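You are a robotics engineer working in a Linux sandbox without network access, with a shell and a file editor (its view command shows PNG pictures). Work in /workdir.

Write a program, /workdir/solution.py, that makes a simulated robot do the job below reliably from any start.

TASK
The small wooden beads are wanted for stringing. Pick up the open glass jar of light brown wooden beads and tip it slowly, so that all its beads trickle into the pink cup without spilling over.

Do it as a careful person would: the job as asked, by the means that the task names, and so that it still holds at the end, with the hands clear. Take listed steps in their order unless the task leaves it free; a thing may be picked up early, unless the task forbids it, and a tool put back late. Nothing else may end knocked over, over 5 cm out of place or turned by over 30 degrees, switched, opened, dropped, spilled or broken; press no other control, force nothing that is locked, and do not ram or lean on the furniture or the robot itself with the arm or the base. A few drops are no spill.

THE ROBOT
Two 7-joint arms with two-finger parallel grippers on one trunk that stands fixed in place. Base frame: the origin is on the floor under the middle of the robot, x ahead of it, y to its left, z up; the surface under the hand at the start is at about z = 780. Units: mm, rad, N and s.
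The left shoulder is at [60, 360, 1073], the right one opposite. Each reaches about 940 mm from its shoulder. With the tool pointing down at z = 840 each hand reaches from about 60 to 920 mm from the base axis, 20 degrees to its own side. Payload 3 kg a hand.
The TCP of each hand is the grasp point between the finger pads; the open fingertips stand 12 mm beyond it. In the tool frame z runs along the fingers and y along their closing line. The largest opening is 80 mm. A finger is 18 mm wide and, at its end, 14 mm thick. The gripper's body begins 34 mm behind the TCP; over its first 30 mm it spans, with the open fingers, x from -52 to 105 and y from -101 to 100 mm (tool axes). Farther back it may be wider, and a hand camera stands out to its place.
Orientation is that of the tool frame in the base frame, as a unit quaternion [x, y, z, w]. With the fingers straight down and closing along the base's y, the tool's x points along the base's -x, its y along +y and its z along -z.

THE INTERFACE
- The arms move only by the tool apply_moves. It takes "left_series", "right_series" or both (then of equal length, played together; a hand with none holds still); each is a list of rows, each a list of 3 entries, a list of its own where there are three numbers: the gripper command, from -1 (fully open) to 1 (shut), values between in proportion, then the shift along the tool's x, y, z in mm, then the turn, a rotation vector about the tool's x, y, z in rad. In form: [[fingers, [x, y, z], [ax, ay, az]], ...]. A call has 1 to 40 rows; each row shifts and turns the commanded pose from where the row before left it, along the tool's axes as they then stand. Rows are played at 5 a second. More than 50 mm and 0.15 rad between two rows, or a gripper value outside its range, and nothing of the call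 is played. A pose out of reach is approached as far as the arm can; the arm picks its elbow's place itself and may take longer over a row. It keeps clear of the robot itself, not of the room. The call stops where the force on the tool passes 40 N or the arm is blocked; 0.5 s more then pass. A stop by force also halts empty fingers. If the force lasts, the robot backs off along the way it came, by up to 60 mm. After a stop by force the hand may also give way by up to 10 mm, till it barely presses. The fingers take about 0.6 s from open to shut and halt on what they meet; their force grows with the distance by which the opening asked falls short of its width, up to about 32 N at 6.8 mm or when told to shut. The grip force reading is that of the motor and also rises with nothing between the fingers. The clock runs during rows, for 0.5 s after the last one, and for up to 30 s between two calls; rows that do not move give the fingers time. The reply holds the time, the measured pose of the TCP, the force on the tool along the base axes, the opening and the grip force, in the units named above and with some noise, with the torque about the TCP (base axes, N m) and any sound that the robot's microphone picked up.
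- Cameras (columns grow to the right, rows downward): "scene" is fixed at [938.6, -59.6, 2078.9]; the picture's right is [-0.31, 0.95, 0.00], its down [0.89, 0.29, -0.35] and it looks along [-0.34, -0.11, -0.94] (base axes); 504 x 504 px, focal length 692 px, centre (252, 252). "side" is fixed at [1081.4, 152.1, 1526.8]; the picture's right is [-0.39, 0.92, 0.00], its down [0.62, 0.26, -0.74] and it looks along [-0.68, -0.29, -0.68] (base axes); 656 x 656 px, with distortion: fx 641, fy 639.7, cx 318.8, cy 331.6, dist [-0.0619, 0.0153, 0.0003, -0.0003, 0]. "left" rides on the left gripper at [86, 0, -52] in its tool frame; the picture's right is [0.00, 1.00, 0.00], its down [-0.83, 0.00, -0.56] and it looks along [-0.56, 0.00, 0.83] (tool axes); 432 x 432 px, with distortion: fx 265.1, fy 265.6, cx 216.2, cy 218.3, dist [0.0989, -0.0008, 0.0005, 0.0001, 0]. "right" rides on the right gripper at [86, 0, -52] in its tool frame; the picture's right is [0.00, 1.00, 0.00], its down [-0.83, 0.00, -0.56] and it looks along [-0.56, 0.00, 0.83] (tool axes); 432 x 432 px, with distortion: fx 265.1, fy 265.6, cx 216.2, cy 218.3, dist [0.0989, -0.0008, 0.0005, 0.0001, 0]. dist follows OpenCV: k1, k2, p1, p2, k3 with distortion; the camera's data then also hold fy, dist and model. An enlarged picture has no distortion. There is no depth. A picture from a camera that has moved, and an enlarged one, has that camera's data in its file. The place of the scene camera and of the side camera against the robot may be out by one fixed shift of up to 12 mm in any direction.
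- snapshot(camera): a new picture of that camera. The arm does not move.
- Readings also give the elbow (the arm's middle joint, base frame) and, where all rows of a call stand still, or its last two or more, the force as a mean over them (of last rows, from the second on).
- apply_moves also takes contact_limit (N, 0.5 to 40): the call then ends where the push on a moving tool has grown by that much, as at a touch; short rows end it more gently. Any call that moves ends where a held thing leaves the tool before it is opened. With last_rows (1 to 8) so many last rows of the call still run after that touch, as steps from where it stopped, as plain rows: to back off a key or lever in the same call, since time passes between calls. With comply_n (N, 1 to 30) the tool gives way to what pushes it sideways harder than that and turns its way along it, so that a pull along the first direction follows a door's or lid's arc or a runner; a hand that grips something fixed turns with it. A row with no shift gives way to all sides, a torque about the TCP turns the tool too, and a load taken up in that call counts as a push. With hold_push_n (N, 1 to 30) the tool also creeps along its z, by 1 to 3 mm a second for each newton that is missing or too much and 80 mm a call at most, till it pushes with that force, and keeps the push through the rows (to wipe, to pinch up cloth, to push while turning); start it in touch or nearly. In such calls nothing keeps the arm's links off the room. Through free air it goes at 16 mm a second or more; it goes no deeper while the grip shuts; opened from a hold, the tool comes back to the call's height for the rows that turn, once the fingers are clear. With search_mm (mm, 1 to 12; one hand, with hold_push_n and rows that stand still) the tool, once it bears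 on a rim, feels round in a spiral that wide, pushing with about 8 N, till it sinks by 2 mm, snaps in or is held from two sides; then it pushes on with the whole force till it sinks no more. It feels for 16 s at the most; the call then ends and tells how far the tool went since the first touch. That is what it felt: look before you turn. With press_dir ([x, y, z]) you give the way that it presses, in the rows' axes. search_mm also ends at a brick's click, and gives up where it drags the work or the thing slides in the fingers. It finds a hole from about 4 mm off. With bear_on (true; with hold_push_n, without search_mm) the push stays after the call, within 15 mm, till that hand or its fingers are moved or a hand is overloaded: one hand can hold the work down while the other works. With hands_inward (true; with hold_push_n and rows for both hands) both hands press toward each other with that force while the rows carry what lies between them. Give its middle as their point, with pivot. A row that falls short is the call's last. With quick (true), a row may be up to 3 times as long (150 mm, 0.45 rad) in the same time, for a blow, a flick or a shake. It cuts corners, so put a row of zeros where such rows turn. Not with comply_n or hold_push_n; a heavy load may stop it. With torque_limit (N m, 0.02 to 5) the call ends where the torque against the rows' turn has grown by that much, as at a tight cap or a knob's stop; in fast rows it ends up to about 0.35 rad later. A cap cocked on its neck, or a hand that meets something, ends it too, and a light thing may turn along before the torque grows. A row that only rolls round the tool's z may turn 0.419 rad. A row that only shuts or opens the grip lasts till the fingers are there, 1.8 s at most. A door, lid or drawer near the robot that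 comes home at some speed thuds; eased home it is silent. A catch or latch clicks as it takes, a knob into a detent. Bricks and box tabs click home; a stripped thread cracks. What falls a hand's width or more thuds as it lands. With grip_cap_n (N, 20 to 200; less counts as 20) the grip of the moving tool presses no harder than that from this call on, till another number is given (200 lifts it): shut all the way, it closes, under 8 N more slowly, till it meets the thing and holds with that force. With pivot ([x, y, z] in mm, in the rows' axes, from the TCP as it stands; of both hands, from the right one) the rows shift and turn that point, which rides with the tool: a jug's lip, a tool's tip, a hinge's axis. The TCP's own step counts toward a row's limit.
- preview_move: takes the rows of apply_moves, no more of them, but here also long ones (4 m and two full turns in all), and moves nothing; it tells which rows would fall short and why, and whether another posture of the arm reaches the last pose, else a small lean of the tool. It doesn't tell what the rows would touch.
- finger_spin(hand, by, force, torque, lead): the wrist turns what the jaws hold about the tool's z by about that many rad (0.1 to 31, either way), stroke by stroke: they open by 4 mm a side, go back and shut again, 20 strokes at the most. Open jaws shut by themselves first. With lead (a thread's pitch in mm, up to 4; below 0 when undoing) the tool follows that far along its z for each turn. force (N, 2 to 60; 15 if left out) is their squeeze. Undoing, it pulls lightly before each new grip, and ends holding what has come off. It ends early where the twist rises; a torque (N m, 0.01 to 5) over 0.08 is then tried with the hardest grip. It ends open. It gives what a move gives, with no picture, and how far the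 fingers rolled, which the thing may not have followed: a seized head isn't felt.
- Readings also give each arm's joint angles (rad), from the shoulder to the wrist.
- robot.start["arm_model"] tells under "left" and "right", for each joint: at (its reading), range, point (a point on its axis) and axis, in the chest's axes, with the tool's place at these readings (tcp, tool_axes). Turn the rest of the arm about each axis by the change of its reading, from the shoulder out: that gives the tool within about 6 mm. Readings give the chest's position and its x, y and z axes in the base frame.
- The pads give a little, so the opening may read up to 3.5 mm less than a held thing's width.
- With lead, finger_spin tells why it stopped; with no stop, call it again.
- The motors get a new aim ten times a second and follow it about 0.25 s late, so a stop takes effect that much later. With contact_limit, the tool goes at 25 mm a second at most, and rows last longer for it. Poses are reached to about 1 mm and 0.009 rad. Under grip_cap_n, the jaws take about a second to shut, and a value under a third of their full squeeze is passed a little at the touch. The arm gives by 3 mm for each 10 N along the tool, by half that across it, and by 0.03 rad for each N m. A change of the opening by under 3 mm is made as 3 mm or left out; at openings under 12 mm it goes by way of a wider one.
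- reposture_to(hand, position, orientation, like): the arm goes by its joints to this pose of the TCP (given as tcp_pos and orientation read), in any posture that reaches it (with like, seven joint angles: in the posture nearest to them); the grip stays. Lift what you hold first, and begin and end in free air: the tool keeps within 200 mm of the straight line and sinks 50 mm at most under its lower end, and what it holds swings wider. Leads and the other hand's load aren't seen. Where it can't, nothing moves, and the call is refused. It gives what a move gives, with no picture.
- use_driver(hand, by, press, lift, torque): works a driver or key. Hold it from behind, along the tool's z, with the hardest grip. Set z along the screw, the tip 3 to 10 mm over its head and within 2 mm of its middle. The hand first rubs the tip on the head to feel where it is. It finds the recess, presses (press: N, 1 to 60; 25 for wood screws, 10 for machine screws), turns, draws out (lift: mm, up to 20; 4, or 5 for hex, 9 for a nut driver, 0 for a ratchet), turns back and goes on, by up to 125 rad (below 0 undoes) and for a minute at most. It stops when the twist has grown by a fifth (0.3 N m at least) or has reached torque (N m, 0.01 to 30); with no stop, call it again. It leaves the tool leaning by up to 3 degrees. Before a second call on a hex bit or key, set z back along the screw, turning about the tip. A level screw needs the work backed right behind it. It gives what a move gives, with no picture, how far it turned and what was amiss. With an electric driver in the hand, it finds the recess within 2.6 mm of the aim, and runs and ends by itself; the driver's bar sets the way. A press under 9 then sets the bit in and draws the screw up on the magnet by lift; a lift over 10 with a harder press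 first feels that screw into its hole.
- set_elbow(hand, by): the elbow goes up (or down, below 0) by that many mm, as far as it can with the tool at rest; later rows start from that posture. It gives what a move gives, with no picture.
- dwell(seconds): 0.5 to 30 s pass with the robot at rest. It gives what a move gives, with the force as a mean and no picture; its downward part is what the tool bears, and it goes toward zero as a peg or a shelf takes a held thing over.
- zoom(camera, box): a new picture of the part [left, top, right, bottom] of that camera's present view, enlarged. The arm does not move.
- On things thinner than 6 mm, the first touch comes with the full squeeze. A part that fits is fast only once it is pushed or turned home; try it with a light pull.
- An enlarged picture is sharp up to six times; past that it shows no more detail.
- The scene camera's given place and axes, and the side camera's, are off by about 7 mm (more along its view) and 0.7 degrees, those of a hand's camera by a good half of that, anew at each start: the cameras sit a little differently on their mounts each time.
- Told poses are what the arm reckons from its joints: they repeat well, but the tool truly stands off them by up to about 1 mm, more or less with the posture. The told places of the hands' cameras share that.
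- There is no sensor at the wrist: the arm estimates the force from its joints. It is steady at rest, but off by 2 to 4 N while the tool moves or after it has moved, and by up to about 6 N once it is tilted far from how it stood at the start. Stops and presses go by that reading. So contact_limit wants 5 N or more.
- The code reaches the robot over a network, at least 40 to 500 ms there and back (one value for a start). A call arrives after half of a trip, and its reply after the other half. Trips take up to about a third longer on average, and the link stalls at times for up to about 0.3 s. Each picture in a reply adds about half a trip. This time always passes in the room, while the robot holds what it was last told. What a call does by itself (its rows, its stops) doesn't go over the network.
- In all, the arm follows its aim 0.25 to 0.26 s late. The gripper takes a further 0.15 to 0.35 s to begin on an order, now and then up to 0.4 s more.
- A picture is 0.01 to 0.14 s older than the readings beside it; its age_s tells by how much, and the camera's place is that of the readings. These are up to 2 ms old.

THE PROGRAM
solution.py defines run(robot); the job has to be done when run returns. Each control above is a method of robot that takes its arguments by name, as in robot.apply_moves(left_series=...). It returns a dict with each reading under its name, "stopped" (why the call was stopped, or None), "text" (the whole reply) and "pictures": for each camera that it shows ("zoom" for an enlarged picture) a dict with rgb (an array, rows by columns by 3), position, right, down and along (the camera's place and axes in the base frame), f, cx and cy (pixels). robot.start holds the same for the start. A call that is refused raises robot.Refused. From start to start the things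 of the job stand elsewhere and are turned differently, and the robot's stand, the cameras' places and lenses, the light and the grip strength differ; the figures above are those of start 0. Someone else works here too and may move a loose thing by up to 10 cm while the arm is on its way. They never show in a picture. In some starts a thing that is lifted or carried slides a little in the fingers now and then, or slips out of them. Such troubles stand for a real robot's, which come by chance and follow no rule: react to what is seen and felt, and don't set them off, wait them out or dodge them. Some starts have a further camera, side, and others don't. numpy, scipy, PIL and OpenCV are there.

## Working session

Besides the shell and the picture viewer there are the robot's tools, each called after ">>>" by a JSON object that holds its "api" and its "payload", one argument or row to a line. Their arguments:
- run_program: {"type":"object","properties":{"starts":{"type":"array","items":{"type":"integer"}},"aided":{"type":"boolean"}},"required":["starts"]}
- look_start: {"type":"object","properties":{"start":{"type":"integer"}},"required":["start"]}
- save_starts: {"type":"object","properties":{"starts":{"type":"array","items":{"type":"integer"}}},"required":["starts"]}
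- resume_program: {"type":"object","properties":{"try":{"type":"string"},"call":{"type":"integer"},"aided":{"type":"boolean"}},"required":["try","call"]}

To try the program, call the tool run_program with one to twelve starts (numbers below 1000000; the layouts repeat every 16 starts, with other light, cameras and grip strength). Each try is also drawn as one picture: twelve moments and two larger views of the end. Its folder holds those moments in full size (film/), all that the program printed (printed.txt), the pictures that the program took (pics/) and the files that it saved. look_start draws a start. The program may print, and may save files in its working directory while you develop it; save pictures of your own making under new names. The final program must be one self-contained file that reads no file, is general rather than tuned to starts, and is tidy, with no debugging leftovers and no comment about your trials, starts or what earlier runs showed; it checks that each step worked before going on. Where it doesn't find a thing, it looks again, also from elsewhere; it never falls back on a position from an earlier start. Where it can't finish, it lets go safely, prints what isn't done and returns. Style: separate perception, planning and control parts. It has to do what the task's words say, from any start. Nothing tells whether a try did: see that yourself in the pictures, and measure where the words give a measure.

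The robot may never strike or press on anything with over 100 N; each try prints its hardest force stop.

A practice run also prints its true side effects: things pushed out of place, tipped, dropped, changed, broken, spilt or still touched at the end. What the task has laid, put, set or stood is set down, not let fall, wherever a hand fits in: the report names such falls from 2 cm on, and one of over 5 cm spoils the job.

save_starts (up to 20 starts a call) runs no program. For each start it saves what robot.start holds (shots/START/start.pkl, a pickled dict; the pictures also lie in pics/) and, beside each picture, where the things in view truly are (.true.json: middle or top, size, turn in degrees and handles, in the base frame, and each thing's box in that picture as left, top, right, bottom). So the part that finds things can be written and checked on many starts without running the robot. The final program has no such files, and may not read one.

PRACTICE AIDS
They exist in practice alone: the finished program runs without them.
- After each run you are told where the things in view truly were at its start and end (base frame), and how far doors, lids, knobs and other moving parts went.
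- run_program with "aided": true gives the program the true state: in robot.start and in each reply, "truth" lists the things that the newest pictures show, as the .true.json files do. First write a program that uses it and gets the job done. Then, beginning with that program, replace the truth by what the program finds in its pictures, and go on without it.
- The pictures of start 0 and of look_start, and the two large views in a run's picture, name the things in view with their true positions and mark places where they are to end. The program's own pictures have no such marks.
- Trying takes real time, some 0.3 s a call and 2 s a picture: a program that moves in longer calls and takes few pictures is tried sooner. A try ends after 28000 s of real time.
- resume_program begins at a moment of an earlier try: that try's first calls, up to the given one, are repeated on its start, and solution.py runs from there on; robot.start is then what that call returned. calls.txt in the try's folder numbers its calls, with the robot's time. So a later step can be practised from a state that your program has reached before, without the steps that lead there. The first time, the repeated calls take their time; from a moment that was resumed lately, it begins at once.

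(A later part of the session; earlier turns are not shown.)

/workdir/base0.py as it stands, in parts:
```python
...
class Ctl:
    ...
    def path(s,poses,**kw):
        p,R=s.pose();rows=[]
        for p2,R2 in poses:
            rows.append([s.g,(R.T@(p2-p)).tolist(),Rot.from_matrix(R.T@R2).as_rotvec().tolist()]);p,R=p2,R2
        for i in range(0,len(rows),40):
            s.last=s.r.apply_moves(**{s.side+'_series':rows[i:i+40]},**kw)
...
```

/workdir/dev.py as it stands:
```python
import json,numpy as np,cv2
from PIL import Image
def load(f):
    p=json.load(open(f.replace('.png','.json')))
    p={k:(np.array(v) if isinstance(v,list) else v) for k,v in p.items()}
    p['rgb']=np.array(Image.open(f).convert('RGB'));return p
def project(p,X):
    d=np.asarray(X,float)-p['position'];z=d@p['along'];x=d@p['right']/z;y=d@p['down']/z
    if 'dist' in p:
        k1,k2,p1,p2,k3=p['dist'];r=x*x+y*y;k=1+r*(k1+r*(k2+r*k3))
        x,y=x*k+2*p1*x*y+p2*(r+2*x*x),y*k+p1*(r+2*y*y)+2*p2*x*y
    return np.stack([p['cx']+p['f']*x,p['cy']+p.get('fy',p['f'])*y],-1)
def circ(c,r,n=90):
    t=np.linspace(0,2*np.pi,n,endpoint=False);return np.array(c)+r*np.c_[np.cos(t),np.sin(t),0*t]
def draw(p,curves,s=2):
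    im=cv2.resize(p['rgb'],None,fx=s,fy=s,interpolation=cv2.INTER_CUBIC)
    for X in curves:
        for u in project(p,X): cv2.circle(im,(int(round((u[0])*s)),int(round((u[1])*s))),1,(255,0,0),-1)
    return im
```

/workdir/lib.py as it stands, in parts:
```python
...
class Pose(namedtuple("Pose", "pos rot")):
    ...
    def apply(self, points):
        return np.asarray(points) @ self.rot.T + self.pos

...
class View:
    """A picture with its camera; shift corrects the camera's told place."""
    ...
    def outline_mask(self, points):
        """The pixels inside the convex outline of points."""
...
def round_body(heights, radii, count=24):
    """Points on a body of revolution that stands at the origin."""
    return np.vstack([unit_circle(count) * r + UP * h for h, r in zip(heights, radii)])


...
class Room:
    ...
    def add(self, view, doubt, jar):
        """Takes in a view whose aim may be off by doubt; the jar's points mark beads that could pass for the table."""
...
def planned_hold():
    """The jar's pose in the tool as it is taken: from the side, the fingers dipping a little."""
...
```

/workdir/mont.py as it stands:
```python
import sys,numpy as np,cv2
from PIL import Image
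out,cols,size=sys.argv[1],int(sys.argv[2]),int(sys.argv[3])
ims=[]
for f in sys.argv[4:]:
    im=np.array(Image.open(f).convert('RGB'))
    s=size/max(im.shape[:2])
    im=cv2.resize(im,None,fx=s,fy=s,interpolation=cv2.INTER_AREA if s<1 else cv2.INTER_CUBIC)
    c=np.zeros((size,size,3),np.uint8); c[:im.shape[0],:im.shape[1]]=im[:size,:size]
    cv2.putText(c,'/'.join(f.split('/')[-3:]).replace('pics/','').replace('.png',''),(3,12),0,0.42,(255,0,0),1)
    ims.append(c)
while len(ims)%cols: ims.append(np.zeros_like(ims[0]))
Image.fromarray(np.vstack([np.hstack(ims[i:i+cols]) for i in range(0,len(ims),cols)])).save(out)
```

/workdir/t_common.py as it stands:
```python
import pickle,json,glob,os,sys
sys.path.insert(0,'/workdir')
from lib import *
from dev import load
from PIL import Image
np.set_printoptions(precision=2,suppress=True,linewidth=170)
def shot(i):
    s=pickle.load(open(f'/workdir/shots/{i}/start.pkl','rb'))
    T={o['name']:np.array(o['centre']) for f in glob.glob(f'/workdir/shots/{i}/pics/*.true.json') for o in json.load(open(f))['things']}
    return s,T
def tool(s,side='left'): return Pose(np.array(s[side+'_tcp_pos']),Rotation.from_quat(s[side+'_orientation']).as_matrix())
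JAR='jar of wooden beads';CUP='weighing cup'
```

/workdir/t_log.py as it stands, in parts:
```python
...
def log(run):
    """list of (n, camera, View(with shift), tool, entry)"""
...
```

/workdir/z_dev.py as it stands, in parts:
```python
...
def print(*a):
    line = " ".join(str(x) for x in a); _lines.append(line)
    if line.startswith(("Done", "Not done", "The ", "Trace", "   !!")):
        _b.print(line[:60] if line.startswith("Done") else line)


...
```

View /workdir/view/m1.png

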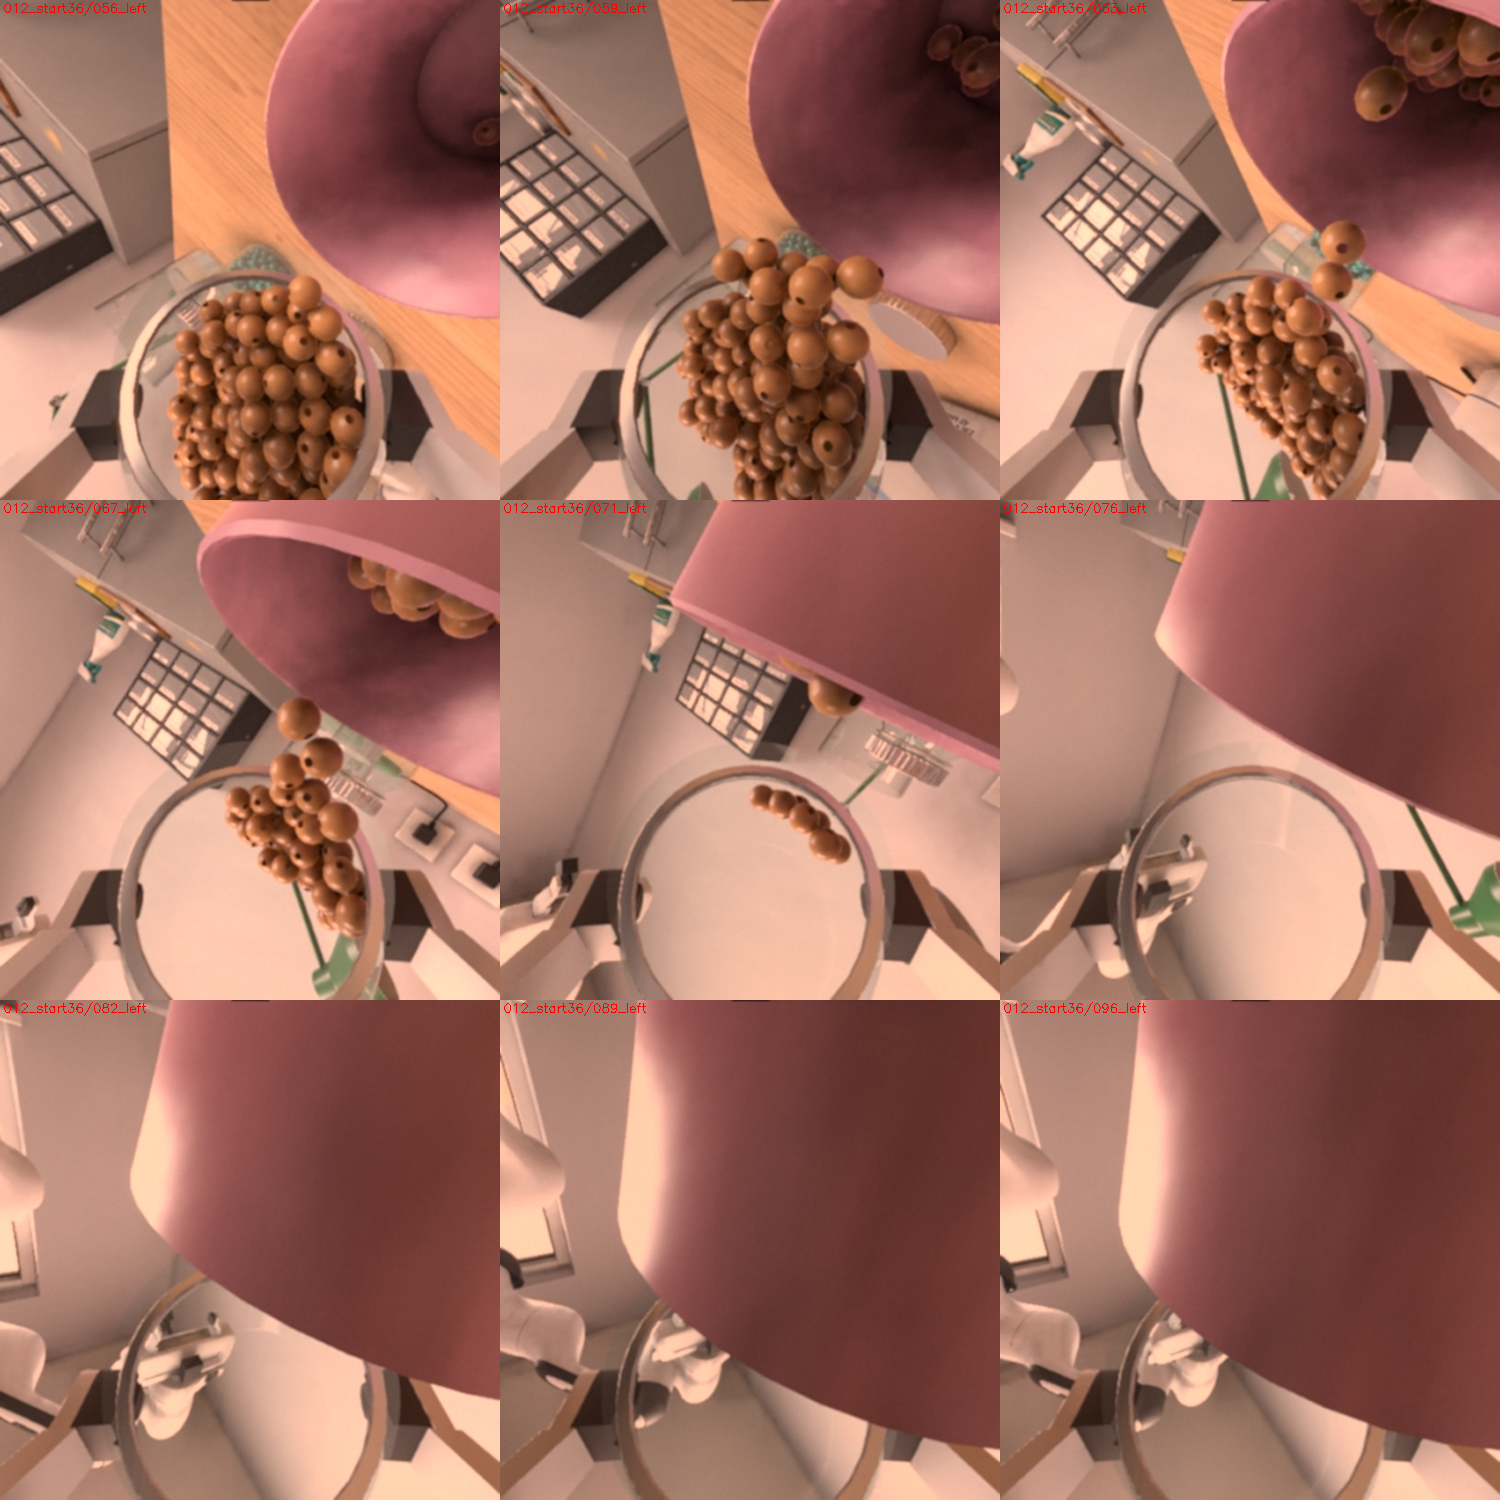

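```bash
cd /workdir && cat src/b_see.py src/c_see2.py; cat /tmp/s5.py; cat t_log.py
```

```text
# ----------------------------------------------------------------------------------------
# Perception
# ----------------------------------------------------------------------------------------

WORK_AREA = ((250.0, 1050.0), (-520.0, 450.0))

# Edges of a fingertip as the hand camera sees them: tool x, distance from the pad's face, tool z.
FINGER_EDGES = np.array([
    [[7.9, 2.0, 10.9], [7.9, 13.5, 10.9]],
    [[8.8, 9.3, 8.0], [8.8, 9.25, -4.5]],
    [[8.7, 14.25, 8.0], [8.7, 14.3, -4.5]],
    [[7.0, 8.0, -5.4], [-7.5, 8.0, -5.4]],
    [[-8.6, 0.8, -5.1], [-8.6, 7.2, -5.1]],
    [[-8.7, 0.0, -4.5], [-8.7, 0.0, 1.0]],
])


class View:
    """A picture with its camera; shift corrects the camera's told place."""

    def __init__(self, picture, shift=np.zeros(3)):
        self.rgb = picture["rgb"].astype(np.float32)
        self.size = np.array(self.rgb.shape[1::-1])
        self.origin = np.asarray(picture["position"], float) + shift
        self.axes = np.array([picture["right"], picture["down"], picture["along"]], float)
        self.focal = np.array([picture["f"], picture.get("fy", picture["f"])], float)
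        self.centre = np.array([picture["cx"], picture["cy"]], float) - 0.5
        self.dist = np.array(picture.get("dist", np.zeros(5)), float)
        self.log_layers = {}

    def project(self, points):
        """Pixels of points; what lies far outside the view gets a pixel far outside."""
        local = (np.asarray(points) - self.origin) @ self.axes.T
        depth = np.maximum(local[..., 2], 1e-3)
        x, y = local[..., 0] / depth, local[..., 1] / depth
        k1, k2, p1, p2, k3 = self.dist
        r2 = np.minimum(x * x + y * y, 2.0)
        radial = 1 + r2 * (k1 + r2 * (k2 + r2 * k3))
        xy = np.minimum(np.abs(x * y), 1.0) * np.sign(x * y)
        bent = np.stack([x * radial + 2 * p1 * xy + p2 * (r2 + 2 * np.minimum(x * x, 2.0)),
                         y * radial + 2 * p2 * xy + p1 * (r2 + 2 * np.minimum(y * y, 2.0))], axis=-1)
        pixels = np.clip(bent * self.focal + self.centre, -1e4, 1e4)
        return np.where(local[..., 2:] > 1.0, pixels, -1e4)

    def rays(self, pixels):
        flat = ((np.asarray(pixels, float) - self.centre) / self.focal).reshape(-1, 1, 2)
        flat = cv2.undistortPoints(flat, np.eye(3), self.dist).reshape(-1, 2)
        return np.column_stack([flat, np.ones(len(flat))]) @ self.axes

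    def on_plane(self, pixels, z):
        """Where the pixels' rays meet a level plane (or several, along a new middle axis)."""
        rays = self.rays(pixels)[:, None, :]
        reach = (np.atleast_1d(z) - self.origin[2]) / np.minimum(rays[..., 2], -1e-3)
        return self.origin + rays * reach[..., None]

    def holds(self, pixels, margin=0.0):
        return ((pixels >= margin) & (pixels <= self.size - 1 - margin)).all(axis=-1)

    def pixels_per_mm(self, point):
        return self.focal[0] / max((np.asarray(point) - self.origin) @ self.axes[2], 1.0)

    def chroma(self, weights, blur):
        """A colour contrast that doesn't depend on brightness."""
        rgb = cv2.GaussianBlur(self.rgb, (0, 0), blur)
        return rgb @ np.array(weights, np.float32) / (rgb.sum(axis=2) + 30.0)

    def warmth(self, blur=0.7):
        """Wood is warm; glass rims, metal and the robot are not."""
        return self.chroma((1, 0, -1), blur)

    def pinkness(self, blur=0.8):
        """Pink against the colour of the wood in the same picture."""
        pink = self.chroma((1, -2, 1), blur)
        wood = (self.warmth() > 0.05) & (np.abs(pink) < 0.06)
        return pink - (np.median(pink[wood]) if wood.mean() > 0.03 else 0.0)

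    def woodiness(self):
        return (self.warmth(1.0) > 0.04) & (np.abs(self.pinkness(1.0)) < 0.06)

    def edge_strength(self, pixels, normals, blur, full):
        """0 to 1: how much the colour changes across each pixel along its normal (full counts as strong)."""
        if blur not in self.log_layers:
            self.log_layers[blur] = cv2.split(cv2.GaussianBlur(np.log(self.rgb + 25.0), (0, 0), 0.8 * blur))
        steps = [read_pixels(layer, pixels + blur * normals, 0.0) - read_pixels(layer, pixels - blur * normals, 0.0)
                 for layer in self.log_layers[blur]]
        return np.tanh(np.linalg.norm(steps, axis=0) / full) * self.holds(pixels, blur)

    def outline_mask(self, points):
        """The pixels inside the convex outline of points."""
        mask = np.zeros(self.rgb.shape[:2], np.uint8)
        pixels = self.project(points)
        pixels = pixels[(np.abs(pixels) < 1e4).all(axis=1)]
        if len(pixels) > 2:
            cv2.fillConvexPoly(mask, cv2.convexHull(np.round(pixels * 8).astype(np.int32)), 1, shift=3)
        return mask > 0


def read_pixels(image, pixels, outside=np.nan):
    return ndimage.map_coordinates(image, [pixels[..., 1], pixels[..., 0]], order=1, cval=outside)


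def round_body(heights, radii, count=24):
    """Points on a body of revolution that stands at the origin."""
    return np.vstack([unit_circle(count) * r + UP * h for h, r in zip(heights, radii)])


def cup_body(xy):
    return on_table(xy) + round_body([0.0, CUP_HEIGHT], [CUP_FOOT_RADIUS, CUP_RIM_RADIUS])


def jar_body(jar, slack=0.0):
    return jar.apply(round_body(JAR_PROFILE[0], np.array(JAR_PROFILE[1]) + slack))


def standing_jar(xy, heading=0.0):
    """The jar's pose: origin under its foot, z along its axis, x away from the hand that takes it."""
    return Pose(on_table(xy), turn(UP * heading))


def unit_normals(run):
    return run[..., ::-1] * [1, -1] / np.maximum(np.linalg.norm(run, axis=-1, keepdims=True), 1e-9)


def climb(score, starts, step):
    """The best of the local maxima of score near starts, as (place, score)."""
    simplex = np.vstack([np.zeros(len(starts[0])), np.eye(len(starts[0]))]) * step
    fits = [minimize(lambda place: -score(place), start, method="Nelder-Mead",
                     options={"initial_simplex": start + simplex, "xatol": 0.05, "fatol": 1e-3}) for start in starts]
    best = min(fits, key=lambda fit: fit.fun)
    return best.x, float(-best.fun)


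def measure_camera_shift(view, tool, opening):
    """How far the hand camera truly sits from its told place (tool axes), from the fingertips' edges."""
    along = np.linspace(0.0, 1.0, 8)[:, None, None]
    points = (FINGER_EDGES[:, 0] * (1 - along) + FINGER_EDGES[:, 1] * along).reshape(-1, 3)
    tangents = np.tile(FINGER_EDGES[:, 1] - FINGER_EDGES[:, 0], (len(along), 1))
    sides = [np.array([1.0, side, 1.0]) for side in (-1, 1)]
    points = np.vstack([(points + [0, opening / 2, 0]) * side for side in sides])
    tangents = np.vstack([tangents * side for side in sides])
    normals = unit_normals(view.project(tool.apply(points + 0.05 * tangents)) - view.project(tool.apply(points)))

    def score(shifts, blur):
        pixels = view.project(tool.apply(points - np.reshape(shifts, (-1, 1, 3))))
        return view.edge_strength(pixels, normals, blur, 0.5).mean(axis=1)

    across, depth = np.arange(-12.0, 12.1, 1.0), np.arange(-20.0, 20.1, 2.0)
    shifts = np.array(list(itertools.product(across, across, depth))) @ view.axes @ tool.rot
    scores = np.concatenate([score(part, 2.0) for part in np.array_split(shifts, 8)])
    return climb(lambda shift: score(shift, 1.0)[0], shifts[np.argsort(-scores)[:4]], 1.0)


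def bead_map(view, plane_z, corner, cells, step):
    """How strongly each cell of a level grid looks like a heap of wooden beads."""
    xs, ys = (corner[k] + step * np.arange(cells[k]) for k in range(2))
    points = np.stack([*np.meshgrid(xs, ys, indexing="ij"), np.full(cells, plane_z)], axis=-1)
    pixels = view.project(points)
    blur = max(0.3, 0.5 * step * view.pixels_per_mm(points.mean(axis=(0, 1))) - 0.3)
    light = read_pixels(cv2.GaussianBlur(np.log(view.rgb.mean(axis=2) + 20.0), (0, 0), blur), pixels, 0.0)
    brown = read_pixels(view.woodiness().astype(np.float32), pixels, 0.0) > 0.5
    brown = ndimage.binary_erosion(ndimage.binary_closing(brown), iterations=2)
    gx, gy = np.gradient(light, step)
    xx, yy, xy = (ndimage.gaussian_filter(g * brown, 4.0 / step) for g in (gx * gx, gy * gy, gx * gy))
    grain_free = (xx + yy) / 2 - np.hypot((xx - yy) / 2, xy)
    return ndimage.gaussian_filter(np.sqrt(np.maximum(grain_free, 0.0)), 10.0 / step), points


def bead_heaps(view, count=3):
    """The likeliest places of a jar of wooden beads in a view, as (strength, xy), best first."""
    step = 2.0
    cells = [int((high - low) / step) for low, high in WORK_AREA]
    strength, points = bead_map(view, TABLE_Z + 50.0, [low for low, _ in WORK_AREA], cells, step)
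    peaks = np.argwhere((strength == ndimage.maximum_filter(strength, 31)) & (strength > 0.004))
    heaps = [(float(strength[i, j]), points[i, j, :2]) for i, j in peaks]
    return sorted(heaps, key=lambda heap: -heap[0])[:count]


def cup_misfit(rays, xy):
    """How far each ray (as its points at the cup's heights) passes outside a cup that stands at xy."""
    radii = np.linspace(CUP_FOOT_RADIUS, CUP_RIM_RADIUS, rays.shape[1])
    return (np.linalg.norm(rays[..., :2] - xy, axis=-1) - radii).min(axis=1)


def fit_cup(view, blob, near):
    """Fits the cup's outline to a pink blob; gives xy and the share of the outline that agrees."""
    contour = max(cv2.findContours(blob.astype(np.uint8), cv2.RETR_EXTERNAL, cv2.CHAIN_APPROX_NONE)[0], key=len)
    edge = contour[::max(1, len(contour) // 240), 0].astype(float)
    edge = edge[view.holds(edge, 2.0)]
    if len(edge) < 20:
        return near, 0.0
    rays = view.on_plane(edge, TABLE_Z + np.linspace(0.0, CUP_HEIGHT, 26))
    tries = near + grid_offsets(60.0, 4.0)[:, :2]
    misfits = np.array([cup_misfit(rays[::3], xy) for xy in tries])
    xy = tries[np.argmin(np.square(np.clip(misfits, -6.0, 12.0)).sum(axis=1))]
    xy = least_squares(lambda place: cup_misfit(rays, place), xy, loss="cauchy", f_scale=1.5).x
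    tolerance = 2.5 + 1.5 / view.pixels_per_mm(on_table(xy))
    agreeing = np.abs(cup_misfit(rays, xy)) < tolerance
    offsets = rays[agreeing][..., :2] - xy
    nearest = (np.linalg.norm(offsets, axis=-1) - np.linspace(CUP_FOOT_RADIUS, CUP_RIM_RADIUS, 26)).argmin(axis=1)
    touch = offsets[np.arange(len(offsets)), nearest]
    sectors = np.unique(np.floor(np.arctan2(touch[:, 1], touch[:, 0]) / (np.pi / 12)))
    model = view.outline_mask(cup_body(xy))
    within = (blob & ndimage.binary_dilation(model, iterations=3)).sum() / blob.sum()
    return xy, (len(sectors) / 24.0 if within > 0.9 and (blob & model).sum() > 0.25 * model.sum() else 0.0)


def find_cup(view):
    """The pink cup in a view, as (xy, share of its outline seen), or None."""
    pinkness = view.pinkness()
    labels, count = ndimage.label(ndimage.binary_opening(pinkness > 0.055, iterations=1))
    found = []
    for index in range(1, count + 1):
        blob = labels == index
        if blob.sum() < 150 or np.median(pinkness[blob]) > 0.33:
            continue
        middle = view.on_plane([ndimage.center_of_mass(blob)[::-1]], TABLE_Z + 0.6 * CUP_HEIGHT)[0, 0]
        area = blob.sum() / view.pixels_per_mm(middle) ** 2
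        if area > 1200 and all(low < middle[k] < high for k, (low, high) in enumerate(WORK_AREA)):
            found.append(fit_cup(view, blob, middle[:2]))
    return max((fit for fit in found if fit[1] > 0.3), key=lambda fit: fit[1], default=None)


def bead_share(view, cup):
    """The share of the cup's mouth in which wooden beads are seen rather than its pink inside."""
    mouth = view.outline_mask(on_table(cup, CUP_HEIGHT) + unit_circle(24) * (CUP_RIM_RADIUS - 8.0))
    return (view.woodiness() & mouth).sum() / max(mouth.sum(), 1)
import sys; sys.path.insert(0,"/workdir")
from t_log import *
ims=[]
P=planned_hold()
for d in sorted(glob.glob('/workdir/runs/00[78]_*')):
    run=os.path.basename(d)
    for e in log(run):
        if e['cam']=='left' and JAR in e['T'] and 130<e['T'][JAR]['tilt']<146:
            v=e['view']; a=beads_left(v,e['tool']@P)
            im=v.rgb.astype(np.uint8)[140:432,70:362].copy()
            cv2.putText(im,f"{run[9:]} t{e['T'][JAR]['tilt']} a{a:.0f}",(3,20),0,0.6,(255,0,0),2)
            ims.append(im)
while len(ims)%6: ims.append(ims[0]*0)
cv2.imwrite('/workdir/view/m1.png',np.vstack([np.hstack(ims[i:i+6]) for i in range(0,len(ims),6)])[...,::-1])
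from t_common import *
import re
def log(run):
    """list of (n, camera, View(with shift), tool, entry)"""
    d=f'/workdir/runs/{run}'
    L=json.load(open(d+'/log.json'));files=sorted(f for f in glob.glob(d+'/pics/*.png') if not os.path.basename(f).startswith('000'))
    assert len(L)==len(files),(len(L),len(files))
    sh=[np.array([float(x) for x in m.split()]) for m in re.findall(r'measure_camera_shift: \[(.*?)\]',open(d+('/dev.txt' if os.path.exists(d+'/dev.txt') else '/printed.txt')).read())]
    shift={'left':np.median([sh[0]]+sh[3:],axis=0),'right':np.median(sh[1:3],axis=0)}
    out=[]
    for l,f in zip(L,files):
        c=l['camera'];t=tool(l,c) if c in shift else None
        v=View(load(f),t.rot@shift[c]) if t else View(load(f))
        T={o['name']:o for o in (l['truth'] or [])}
        out.append(dict(n=l['n'],cam=c,view=v,tool=t,file=f,T=T,raw=l,kind=l['name']))
    return out
def overlay(v,curves,s=3,box=None,cols=None):
    im=cv2.resize(v.rgb.astype(np.uint8),None,fx=s,fy=s,interpolation=cv2.INTER_CUBIC)
    for k,X in enumerate(curves):
        for u in (v.project(X)+0.5)*s-0.5: cv2.circle(im,(int(round(u[0])),int(round(u[1]))),1,[(255,0,0),(0,160,0),(0,0,255),(255,0,255)][k%4],-1)
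    if box: im=im[box[1]*s:box[3]*s,box[0]*s:box[2]*s]
    return im
```

```bash
cd /workdir && cat > /tmp/w1.py <<'E'
import sys; sys.path.insert(0,"/workdir")
from t_log import *
import pickle
P=planned_hold()
data={}
for d in sorted(glob.glob('/workdir/runs/0*_*')):
    run=os.path.basename(d)
    if int(run[:3])<7 or not os.path.exists(d+'/log.json'): continue
    try: L=log(run)
    except Exception as e: print(run,e); continue
    fr=[]
    for e in L:
        if e['cam']=='left' and e['kind']=='snapshot' and e['raw']['left_gripper_width']<75 and e['raw']['left_gripper_width']>60:
            jar=e['tool']@P; t=np.degrees(np.arccos(jar.rot[2,2]))
            fr.append((t,e['file'],e['view'].origin,e['tool'],e['T'].get(CUP,{}).get('centre')))
    data[run]=fr
    print(run,[int(f[0]) for f in fr])
pickle.dump(data,open('/tmp/w1.pkl','wb'))
E
cat t_common.py | head -30; python3 /tmp/w1.py | cut -c1-150
```

```text
import pickle,json,glob,os,sys
sys.path.insert(0,'/workdir')
from lib import *
from dev import load
from PIL import Image
np.set_printoptions(precision=2,suppress=True,linewidth=170)
def shot(i):
    s=pickle.load(open(f'/workdir/shots/{i}/start.pkl','rb'))
    T={o['name']:np.array(o['centre']) for f in glob.glob(f'/workdir/shots/{i}/pics/*.true.json') for o in json.load(open(f))['things']}
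    return s,T
def tool(s,side='left'): return Pose(np.array(s[side+'_tcp_pos']),Rotation.from_quat(s[side+'_orientation']).as_matrix())
JAR='jar of wooden beads';CUP='weighing cup'
007_start0 [0, 0, 7, 29, 45, 61, 73, 85, 102, 114, 126, 140, 149, 0, 7, 0]
007_start1 [0, 0, 5, 26, 48, 65, 78, 90, 103, 118, 130, 142, 3, 3, 28, 50, 66, 78, 90, 104, 115, 126, 138, 148, 1, 2, 1]
007_start2 [0, 0, 0, 29, 51, 68, 80, 92, 104, 116, 127, 140, 150, 0, 1, 2]
007_start3 [0, 0, 0, 27, 49, 65, 77, 90, 103, 115, 123, 138, 149, 1, 2, 2]
007_start4 [0, 0, 1, 30, 52, 67, 79, 92, 104, 116, 127, 139, 1, 0, 29, 52, 67, 82, 95, 107, 118, 130, 141, 152, 3, 2, 2]
007_start5 [0, 0, 0, 30, 52, 67, 80, 92, 104, 115, 126, 138, 148, 1, 1, 1]
008_start10 [0, 0, 1, 30, 52, 67, 79, 91, 103, 115, 127, 139, 149, 0, 1, 0]
008_start11 [0, 0, 0, 29, 52, 67, 79, 91, 103, 115, 127, 139, 149, 1, 1, 1]
008_start12 [0, 0, 0, 30, 51, 68, 79, 91, 103, 115, 127, 139, 150, 0, 0, 0]
008_start13 [0, 0, 0, 0, 0, 24, 46, 62, 73, 87, 99, 109, 121, 133, 143, 8, 0, 0, 1, 0]
008_start14 [0, 0, 0, 29, 51, 68, 79, 91, 104, 115, 128, 139, 149, 0, 0, 0]
008_start15 [0, 0, 0, 30, 52, 68, 80, 94, 106, 117, 130, 142, 153, 4, 6, 6]
008_start16 []
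008_start17 [0, 0, 0, 29, 52, 68, 80, 91, 104, 116, 128, 138, 149, 1, 0, 0]
008_start6 [0, 0, 0, 29, 53, 67, 80, 92, 103, 117, 128, 140, 149, 0, 1, 1]
008_start7 [0, 0, 0, 30, 51, 68, 79, 92, 104, 116, 128, 139, 152, 3, 3, 3]
008_start8 [0, 0, 0, 30, 52, 68, 80, 91, 104, 116, 128, 140, 150, 0, 0, 0]
008_start9 [0, 0, 0, 29, 52, 68, 80, 92, 104, 116, 128, 139, 149, 2, 0, 0]
009_start16 [0, 0, 0, 29, 51, 68, 79, 91, 103, 115, 127, 140, 150, 0, 0, 3]
009_start18 [0, 0, 0, 29, 51, 67, 80, 91, 104, 115, 128, 140, 149, 0, 0, 0]
009_start19 [0, 0, 0, 29, 51, 67, 79, 91, 104, 115, 127, 139, 150, 0, 0, 0]
009_start20 [0, 0, 0, 30, 51, 67, 79, 91, 103, 115, 127, 139, 150, 0, 0, 1]
009_start21 [0, 0, 0, 29, 52, 68, 79, 91, 103, 115, 127, 139, 149, 1, 0, 0]
009_start22 [0, 0, 0, 30, 52, 68, 80, 92, 104, 116, 128, 141, 152, 2, 2, 2]
009_start23 [0, 0, 0, 30, 52, 67, 80, 91, 104, 116, 129, 141, 151, 1, 1, 0]
009_start24 [0, 0, 0, 29, 52, 68, 79, 91, 103, 115, 127, 139, 148, 2, 0, 1]
009_start25 [0, 0, 0, 30, 52, 68, 80, 92, 104, 116, 128, 138, 148, 2, 1, 0]
009_start26 [0, 0, 0, 29, 51, 68, 79, 92, 104, 116, 127, 139, 150, 1, 0, 1]
009_start27 [0, 0, 0, 30, 52, 68, 80, 92, 104, 115, 127, 139, 149, 0, 0, 0]
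009_start28 [0, 0, 0, 0, 29, 52, 68, 80, 91, 102, 114, 127, 139, 149, 1, 0, 0]
011_start26 [0, 0, 0, 0, 29, 51, 0, 0, 29, 51, 67, 79, 92, 103, 115, 127, 139, 149, 158, 164, 0, 0, 0]
011_start29 [0, 0, 0, 0, 30, 51, 0, 0, 30, 52, 68, 80, 92, 104, 116, 128, 140, 151, 158, 165, 1, 0, 0]
011_start30 [0, 0, 0, 0, 29, 51, 0, 0, 30, 52, 67, 80, 92, 104, 116, 128, 140, 150, 157, 165, 0, 0, 0]
011_start31 [0, 0, 0, 0, 30, 52, 0, 0, 30, 51, 68, 80, 92, 104, 115, 127, 139, 149, 158, 164, 0, 0, 0]
012_start32 [0, 0, 0, 29, 48, 65, 76, 89, 101, 113, 125, 137, 146, 4, 4, 3]
012_start33 [0, 0, 0, 29, 52, 67, 80, 92, 103, 116, 127, 139, 149, 1, 0, 0]
012_start34 [0, 0, 0, 0, 0, 29, 52, 68, 79, 92, 104, 116, 129, 140, 150, 1, 0, 0]
012_start35 [0, 0, 0, 29, 51, 67, 80, 91, 104, 116, 127, 139, 149, 0, 0, 0]
012_start36 [0, 0, 0, 29, 52, 67, 78, 90, 103, 114, 126, 139, 148, 156, 163, 162, 2, 1, 0]
012_start37 [0, 0, 0, 30, 52, 67, 80, 92, 104, 115, 127, 139, 149, 0, 0, 0]
012_start38 [0, 0, 0, 29, 51, 67, 79, 91, 103, 115, 127, 139, 149, 1, 1, 1]
012_start39 [0, 0, 0, 30, 52, 68, 80, 91, 103, 116, 128, 140, 150, 0, 1, 1]
012_start40 [0, 0, 1, 29, 51, 67, 79, 92, 103, 115, 127, 139, 148, 1, 0, 1]
012_start41 [0, 0, 0, 30, 52, 68, 80, 92, 104, 116, 128, 140, 150, 0, 1, 1]
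012_start42 [0, 0, 0, 29, 52, 68, 79, 91, 103, 115, 127, 139, 148, 0, 1, 4]
012_start45 [0, 0, 0, 29, 51, 66, 77, 88, 101, 113, 124, 137, 146, 3, 2, 2]
```

```bash
cd /workdir && cat > /tmp/w2.py <<'E'
import sys; sys.path.insert(0,"/workdir")
from t_log import *
data=pickle.load(open('/tmp/w1.pkl','rb'))
P=planned_hold()
def V(f):
    v=View(load(f[1])); v.origin=f[2]; return v
def hue(v,blur=1.0):
    l=np.log(cv2.GaussianBlur(v.rgb,(0,0),blur)+10.0)
    return np.stack([l[...,0]-l[...,2], l[...,0]-2*l[...,1]+l[...,2]],-1)
seen=set()
for run,fr in data.items():
    s=run.split('start')[1]
    if not fr or s in seen: continue
    seen.add(s)
    out=run
    for want in (0,68):
        f=min(fr[:8],key=lambda f:abs(f[0]-want)) if want else fr[0]
        v=V(f); jar=f[3]@P
        m=v.outline_mask(jar.apply(round_body([5.,30.],[20.,20.])))
        h=hue(v)[m]; out+=f" | t{want}: {np.median(h,0)} p10 {np.percentile(h[:,0],10):.2f}"
    for want in (140,):
        f=min(fr,key=lambda f:abs(f[0]-want)); v=V(f); jar=f[3]@P
        m=v.outline_mask(jar.apply(round_body([70.,98.],[24.,24.])))
        h=hue(v)[m]; out+=f" | t{f[0]:.0f}: {np.median(h,0)} p95 {np.percentile(h[:,0],95):.2f}"
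    print(out)
E
python3 /tmp/w2.py
```

```text
007_start0 | t0: [ 0.59 -0.15] p10 0.41 | t68: [ 0.47 -0.13] p10 0.31 | t141: [-0.14 -0.06] p95 0.36
007_start1 | t0: [ 0.55 -0.18] p10 0.34 | t68: [ 0.51 -0.18] p10 0.35 | t139: [-0.15 -0.09] p95 -0.07
007_start2 | t0: [ 0.57 -0.15] p10 0.37 | t68: [ 0.56 -0.14] p10 0.27 | t140: [-0.12 -0.05] p95 0.29
007_start3 | t0: [ 0.53 -0.17] p10 -0.05 | t68: [ 0.39 -0.14] p10 -0.21 | t139: [-0.19 -0.09] p95 0.47
007_start4 | t0: [ 0.59 -0.15] p10 -0.00 | t68: [ 0.57 -0.15] p10 -0.01 | t139: [-0.11 -0.06] p95 0.34
007_start5 | t0: [ 0.49 -0.15] p10 0.22 | t68: [ 0.53 -0.15] p10 0.26 | t139: [-0.18 -0.07] p95 0.29
008_start10 | t0: [ 0.53 -0.16] p10 0.29 | t68: [ 0.54 -0.16] p10 0.30 | t140: [-0.07 -0.07] p95 0.52
008_start11 | t0: [ 0.51 -0.19] p10 0.28 | t68: [ 0.45 -0.19] p10 0.27 | t139: [-0.2 -0.1] p95 0.40
008_start12 | t0: [ 0.6  -0.14] p10 0.38 | t68: [ 0.56 -0.15] p10 0.41 | t139: [-0.15 -0.05] p95 -0.08
008_start13 | t0: [ 0.68 -0.21] p10 0.48 | t68: [ 0.55 -0.18] p10 0.11 | t144: [-0.05 -0.08] p95 0.05
008_start14 | t0: [ 0.53 -0.15] p10 0.33 | t68: [ 0.49 -0.17] p10 0.31 | t139: [-0.13 -0.09] p95 0.39
008_start15 | t0: [ 0.5  -0.13] p10 -0.10 | t68: [ 0.48 -0.13] p10 0.26 | t143: [-0.16 -0.06] p95 0.41
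008_start17 | t0: [ 0.51 -0.14] p10 -0.04 | t68: [ 0.48 -0.14] p10 -0.09 | t139: [-0.17 -0.05] p95 -0.09
008_start6 | t0: [ 0.56 -0.15] p10 0.37 | t68: [ 0.51 -0.15] p10 0.19 | t140: [-0.15 -0.06] p95 0.46
008_start7 | t0: [ 0.53 -0.15] p10 0.27 | t68: [ 0.46 -0.12] p10 0.28 | t140: [-0.18 -0.05] p95 0.51
008_start8 | t0: [ 0.56 -0.15] p10 0.38 | t68: [ 0.54 -0.15] p10 0.37 | t140: [-0.17 -0.06] p95 -0.11
008_start9 | t0: [ 0.57 -0.12] p10 0.29 | t68: [ 0.51 -0.12] p10 0.24 | t140: [-0.14 -0.02] p95 0.28
009_start16 | t0: [ 0.6  -0.13] p10 0.41 | t68: [ 0.57 -0.13] p10 0.38 | t140: [-0.1  -0.03] p95 0.25
009_start18 | t0: [ 0.61 -0.13] p10 0.39 | t68: [ 0.53 -0.13] p10 0.35 | t140: [-0.08 -0.04] p95 0.46
009_start19 | t0: [ 0.53 -0.12] p10 0.34 | t68: [ 0.48 -0.11] p10 0.11 | t140: [-0.19 -0.03] p95 0.48
009_start20 | t0: [ 0.66 -0.17] p10 0.45 | t68: [ 0.54 -0.15] p10 0.38 | t140: [-0.13 -0.05] p95 0.44
009_start21 | t0: [ 0.61 -0.15] p10 0.42 | t68: [ 0.58 -0.14] p10 0.42 | t139: [-0.1  -0.05] p95 0.48
009_start22 | t0: [ 0.58 -0.14] p10 0.40 | t68: [ 0.57 -0.14] p10 0.40 | t142: [-0.11 -0.05] p95 0.51
009_start23 | t0: [ 0.36 -0.16] p10 -0.18 | t68: [ 0.34 -0.13] p10 -0.25 | t141: [-0.27 -0.08] p95 0.15
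009_start24 | t0: [ 0.45 -0.17] p10 -0.07 | t68: [ 0.44 -0.17] p10 -0.09 | t139: [-0.22 -0.09] p95 0.18
009_start25 | t0: [ 0.57 -0.12] p10 0.35 | t68: [ 0.46 -0.12] p10 0.28 | t138: [-0.15 -0.03] p95 0.47
009_start26 | t0: [ 0.53 -0.19] p10 0.32 | t68: [ 0.49 -0.18] p10 0.32 | t140: [-0.2 -0.1] p95 0.27
009_start27 | t0: [ 0.63 -0.16] p10 0.35 | t68: [ 0.51 -0.15] p10 0.19 | t139: [-0.11 -0.06] p95 0.09
009_start28 | t0: [ 0.54 -0.17] p10 0.36 | t68: [ 0.52 -0.17] p10 0.37 | t140: [-0.19 -0.07] p95 0.12
011_start29 | t0: [ 0.58 -0.13] p10 0.40 | t68: [ 0.59 -0.13] p10 0.43 | t141: [-0.12 -0.03] p95 0.52
011_start30 | t0: [ 0.53 -0.15] p10 0.30 | t68: [ 0.52 -0.16] p10 0.33 | t140: [-0.1  -0.09] p95 0.39
011_start31 | t0: [ 0.45 -0.15] p10 0.28 | t68: [ 0.49 -0.16] p10 0.30 | t139: [-0.24 -0.06] p95 0.40
012_start32 | t0: [ 0.57 -0.17] p10 0.38 | t68: [ 0.52 -0.17] p10 0.37 | t137: [-0.17 -0.06] p95 0.40
012_start33 | t0: [ 0.52 -0.15] p10 0.29 | t68: [ 0.5  -0.16] p10 0.32 | t140: [-0.18 -0.05] p95 -0.11
012_start34 | t0: [ 0.54 -0.16] p10 0.34 | t68: [ 0.51 -0.15] p10 0.30 | t141: [-0.16 -0.06] p95 0.48
012_start35 | t0: [ 0.57 -0.16] p10 0.34 | t68: [ 0.46 -0.14] p10 0.29 | t140: [-0.22 -0.05] p95 -0.17
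012_start36 | t0: [ 1.08 -0.01] p10 0.86 | t68: [1.03 0.01] p10 0.85 | t139: [0.36 0.1 ] p95 0.74
012_start37 | t0: [ 0.49 -0.13] p10 0.08 | t68: [ 0.46 -0.14] p10 0.03 | t140: [-0.07 -0.06] p95 0.05
012_start38 | t0: [ 0.5  -0.15] p10 0.31 | t68: [ 0.51 -0.15] p10 0.33 | t139: [-0.19 -0.07] p95 0.27
012_start39 | t0: [ 0.58 -0.17] p10 0.37 | t68: [ 0.51 -0.16] p10 0.33 | t140: [-0.17 -0.06] p95 0.04
012_start40 | t0: [ 0.6  -0.14] p10 0.42 | t68: [ 0.55 -0.13] p10 0.26 | t140: [-0.11 -0.05] p95 0.41
012_start41 | t0: [ 0.59 -0.12] p10 0.38 | t68: [ 0.49 -0.12] p10 0.31 | t141: [-0.12 -0.03] p95 0.45
012_start42 | t0: [ 0.54 -0.16] p10 0.31 | t68: [ 0.51 -0.16] p10 -0.08 | t139: [-0.15 -0.07] p95 0.43
012_start45 | t0: [ 0.63 -0.15] p10 0.41 | t68: [ 0.56 -0.16] p10 0.40 | t137: [-0.12 -0.05] p95 0.37
```

```bash
cd /workdir && ls shots | tr '\n' ' '; cat > /tmp/w3.py <<'E'
import sys; sys.path.insert(0,"/workdir")
from t_common import *
ids=sorted(int(x) for x in os.listdir('/workdir/shots') if x.isdigit())
lo=int(sys.argv[1]) if len(sys.argv)>1 else 0
for i in ids:
    if i<lo: continue
    s=pickle.load(open(f'/workdir/shots/{i}/start.pkl','rb'))
    out=f"{i:5d} "
    for c in ('scene','left','right','side'):
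        if c not in s['pictures']: continue
        rgb=s['pictures'][c]['rgb'].astype(float); l=np.log(rgb+10)
        out+=f"| {c[:2]} {np.median(rgb.mean(2)):4.0f} {np.median(l[...,0]-l[...,2]):5.2f} {np.median(l[...,0]+l[...,2]-2*l[...,1]):5.2f} "
    print(out)
E
python3 /tmp/w3.py; P=runs/012_start36/pics; Q=runs/012_start35/pics; python3 mont.py view/m1.png 4 380 $P/000_scene.png $P/000_left.png $P/002_right.png $P/000_side.png $Q/000_scene.png $Q/000_left.png $Q/002_right.png
```

```text
0 1 10 11 12 13 14 15 16 17 18 19 2 20 21 22 23 24 25 26 27 28 29 3 30 31 32 33 34 35 4 5 6 7 8 9     0 | sc  146  0.15 -0.05 | le  148  0.25 -0.06 | ri  147  0.28 -0.01 | si  136 -0.05 -0.05 
    1 | sc  151  0.21 -0.06 | le  158  0.20 -0.08 | ri  144  0.24 -0.04 | si  157 -0.05 -0.03 
    2 | sc  118  0.11 -0.04 | le  140  0.25 -0.07 | ri  153  0.14 -0.05 | si  139  0.17 -0.05 
    3 | sc  144  0.19 -0.06 | le  135  0.21 -0.10 | ri  137  0.20 -0.06 | si  143 -0.05 -0.06 
    4 | sc  127 -0.00 -0.05 | le  148  0.29 -0.08 | ri  148  0.26 -0.07 
    5 | sc  122  0.11 -0.09 | le  140  0.18 -0.07 | ri  164  0.15 -0.05 
    6 | sc  142  0.10 -0.06 | le  144  0.26 -0.07 | ri  109  0.23 -0.05 | si  138  0.15 -0.05 
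    7 | sc  115  0.11 -0.03 | le  135  0.20 -0.06 | ri  162  0.13 -0.02 | si  160 -0.08 -0.04 
    8 | sc  148  0.07 -0.06 | le  160  0.21 -0.06 | ri  162  0.07 -0.08 | si  134 -0.10 -0.05 
    9 | sc  141  0.22 -0.04 | le  155  0.24 -0.03 | ri  173  0.20 -0.04 | si  163 -0.03 -0.02 
   10 | sc  144  0.25 -0.04 | le  180  0.20 -0.08 | ri  145  0.06 -0.05 | si  159  0.17 -0.02 
   11 | sc  143  0.16 -0.08 | le  147  0.18 -0.11 | ri  132  0.20 -0.07 
   12 | sc  161  0.14 -0.06 | le  143  0.26 -0.05 | ri  152  0.10 -0.02 | si  146 -0.06 -0.01 
   13 | sc  132  0.18 -0.07 | le  140  0.32 -0.10 | ri  149  0.21 -0.08 | si  171 -0.01 -0.05 
   14 | sc  169  0.11 -0.04 | le  163  0.19 -0.07 | ri  152  0.14 -0.05 | si  140 -0.08 -0.01 
   15 | sc  161  0.02 -0.03 | le  148  0.21 -0.06 | ri  155  0.16 -0.06 | si  144  0.06  0.01 
   16 | sc  168  0.20 -0.05 | le  164  0.28 -0.04 | ri  138  0.16 -0.04 | si  160 -0.08 -0.04 
   17 | sc  181  0.17 -0.08 | le  130  0.21 -0.06 | ri  161  0.18 -0.06 
   18 | sc  155  0.11 -0.05 | le  159  0.25 -0.04 | ri  144  0.18 -0.07 | si  172 -0.05 -0.04 
   19 | sc  153  0.16 -0.01 | le  143  0.19 -0.04 | ri  120  0.14 -0.04 | si  158 -0.05 -0.01 
   20 | sc  148  0.23 -0.09 | le  143  0.28 -0.07 | ri  146  0.29 -0.08 | si  163 -0.01 -0.07 
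   21 | sc  162  0.18 -0.06 | le  161  0.27 -0.05 | ri  144  0.16 -0.06 | si  143 -0.05 -0.04 
   22 | sc  157  0.15 -0.07 | le  144  0.24 -0.05 | ri  179  0.07 -0.07 | si  153 -0.13 -0.06 
   23 | sc  145  0.12 -0.06 | le  163  0.12 -0.10 | ri  153  0.06 -0.07 | si  148 -0.04 -0.05 
   24 | sc  136 -0.00 -0.03 | le  151  0.16 -0.10 | ri  164  0.08 -0.07 | si  142 -0.12 -0.04 
   25 | sc  117 -0.15 -0.07 | le  148  0.24 -0.05 | ri  152  0.19 -0.06 | si  145 -0.18 -0.06 
   26 | sc  158  0.17 -0.09 | le  153  0.18 -0.10 | ri  142  0.13 -0.05 | si  148 -0.13 -0.05 
   27 | sc  172  0.18 -0.05 | le  153  0.28 -0.07 | ri  157  0.13 -0.05 
   28 | sc  142  0.23 -0.07 | le  139  0.21 -0.08 | ri  154  0.13 -0.07 | si  153 -0.10 -0.06 
   29 | sc  130  0.20 -0.03 | le  129  0.27 -0.04 | ri  136  0.20 -0.04 | si  144  0.00 -0.03 
   30 | sc  134  0.16 -0.06 | le  156  0.22 -0.08 | ri  142  0.08 -0.08 | si  165 -0.08 -0.07 
   31 | sc  115  0.15 -0.06 | le  146  0.12 -0.07 | ri  145  0.13 -0.06 
   32 | sc  145  0.15 -0.05 | le  139  0.21 -0.07 | ri  161  0.11 -0.03 | si  152 -0.09 -0.05 
   33 | sc  154  0.13 -0.07 | le  146  0.19 -0.07 | ri  162  0.20 -0.06 | si  151  0.01 -0.02 
   34 | sc  107  0.09 -0.04 | le  170  0.22 -0.08 | ri  141  0.19 -0.08 | si  151 -0.08 -0.05 
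   35 | sc  133  0.18 -0.06 | le  145  0.20 -0.06 | ri  147  0.20 -0.06 | si  146  0.14 -0.06 
```

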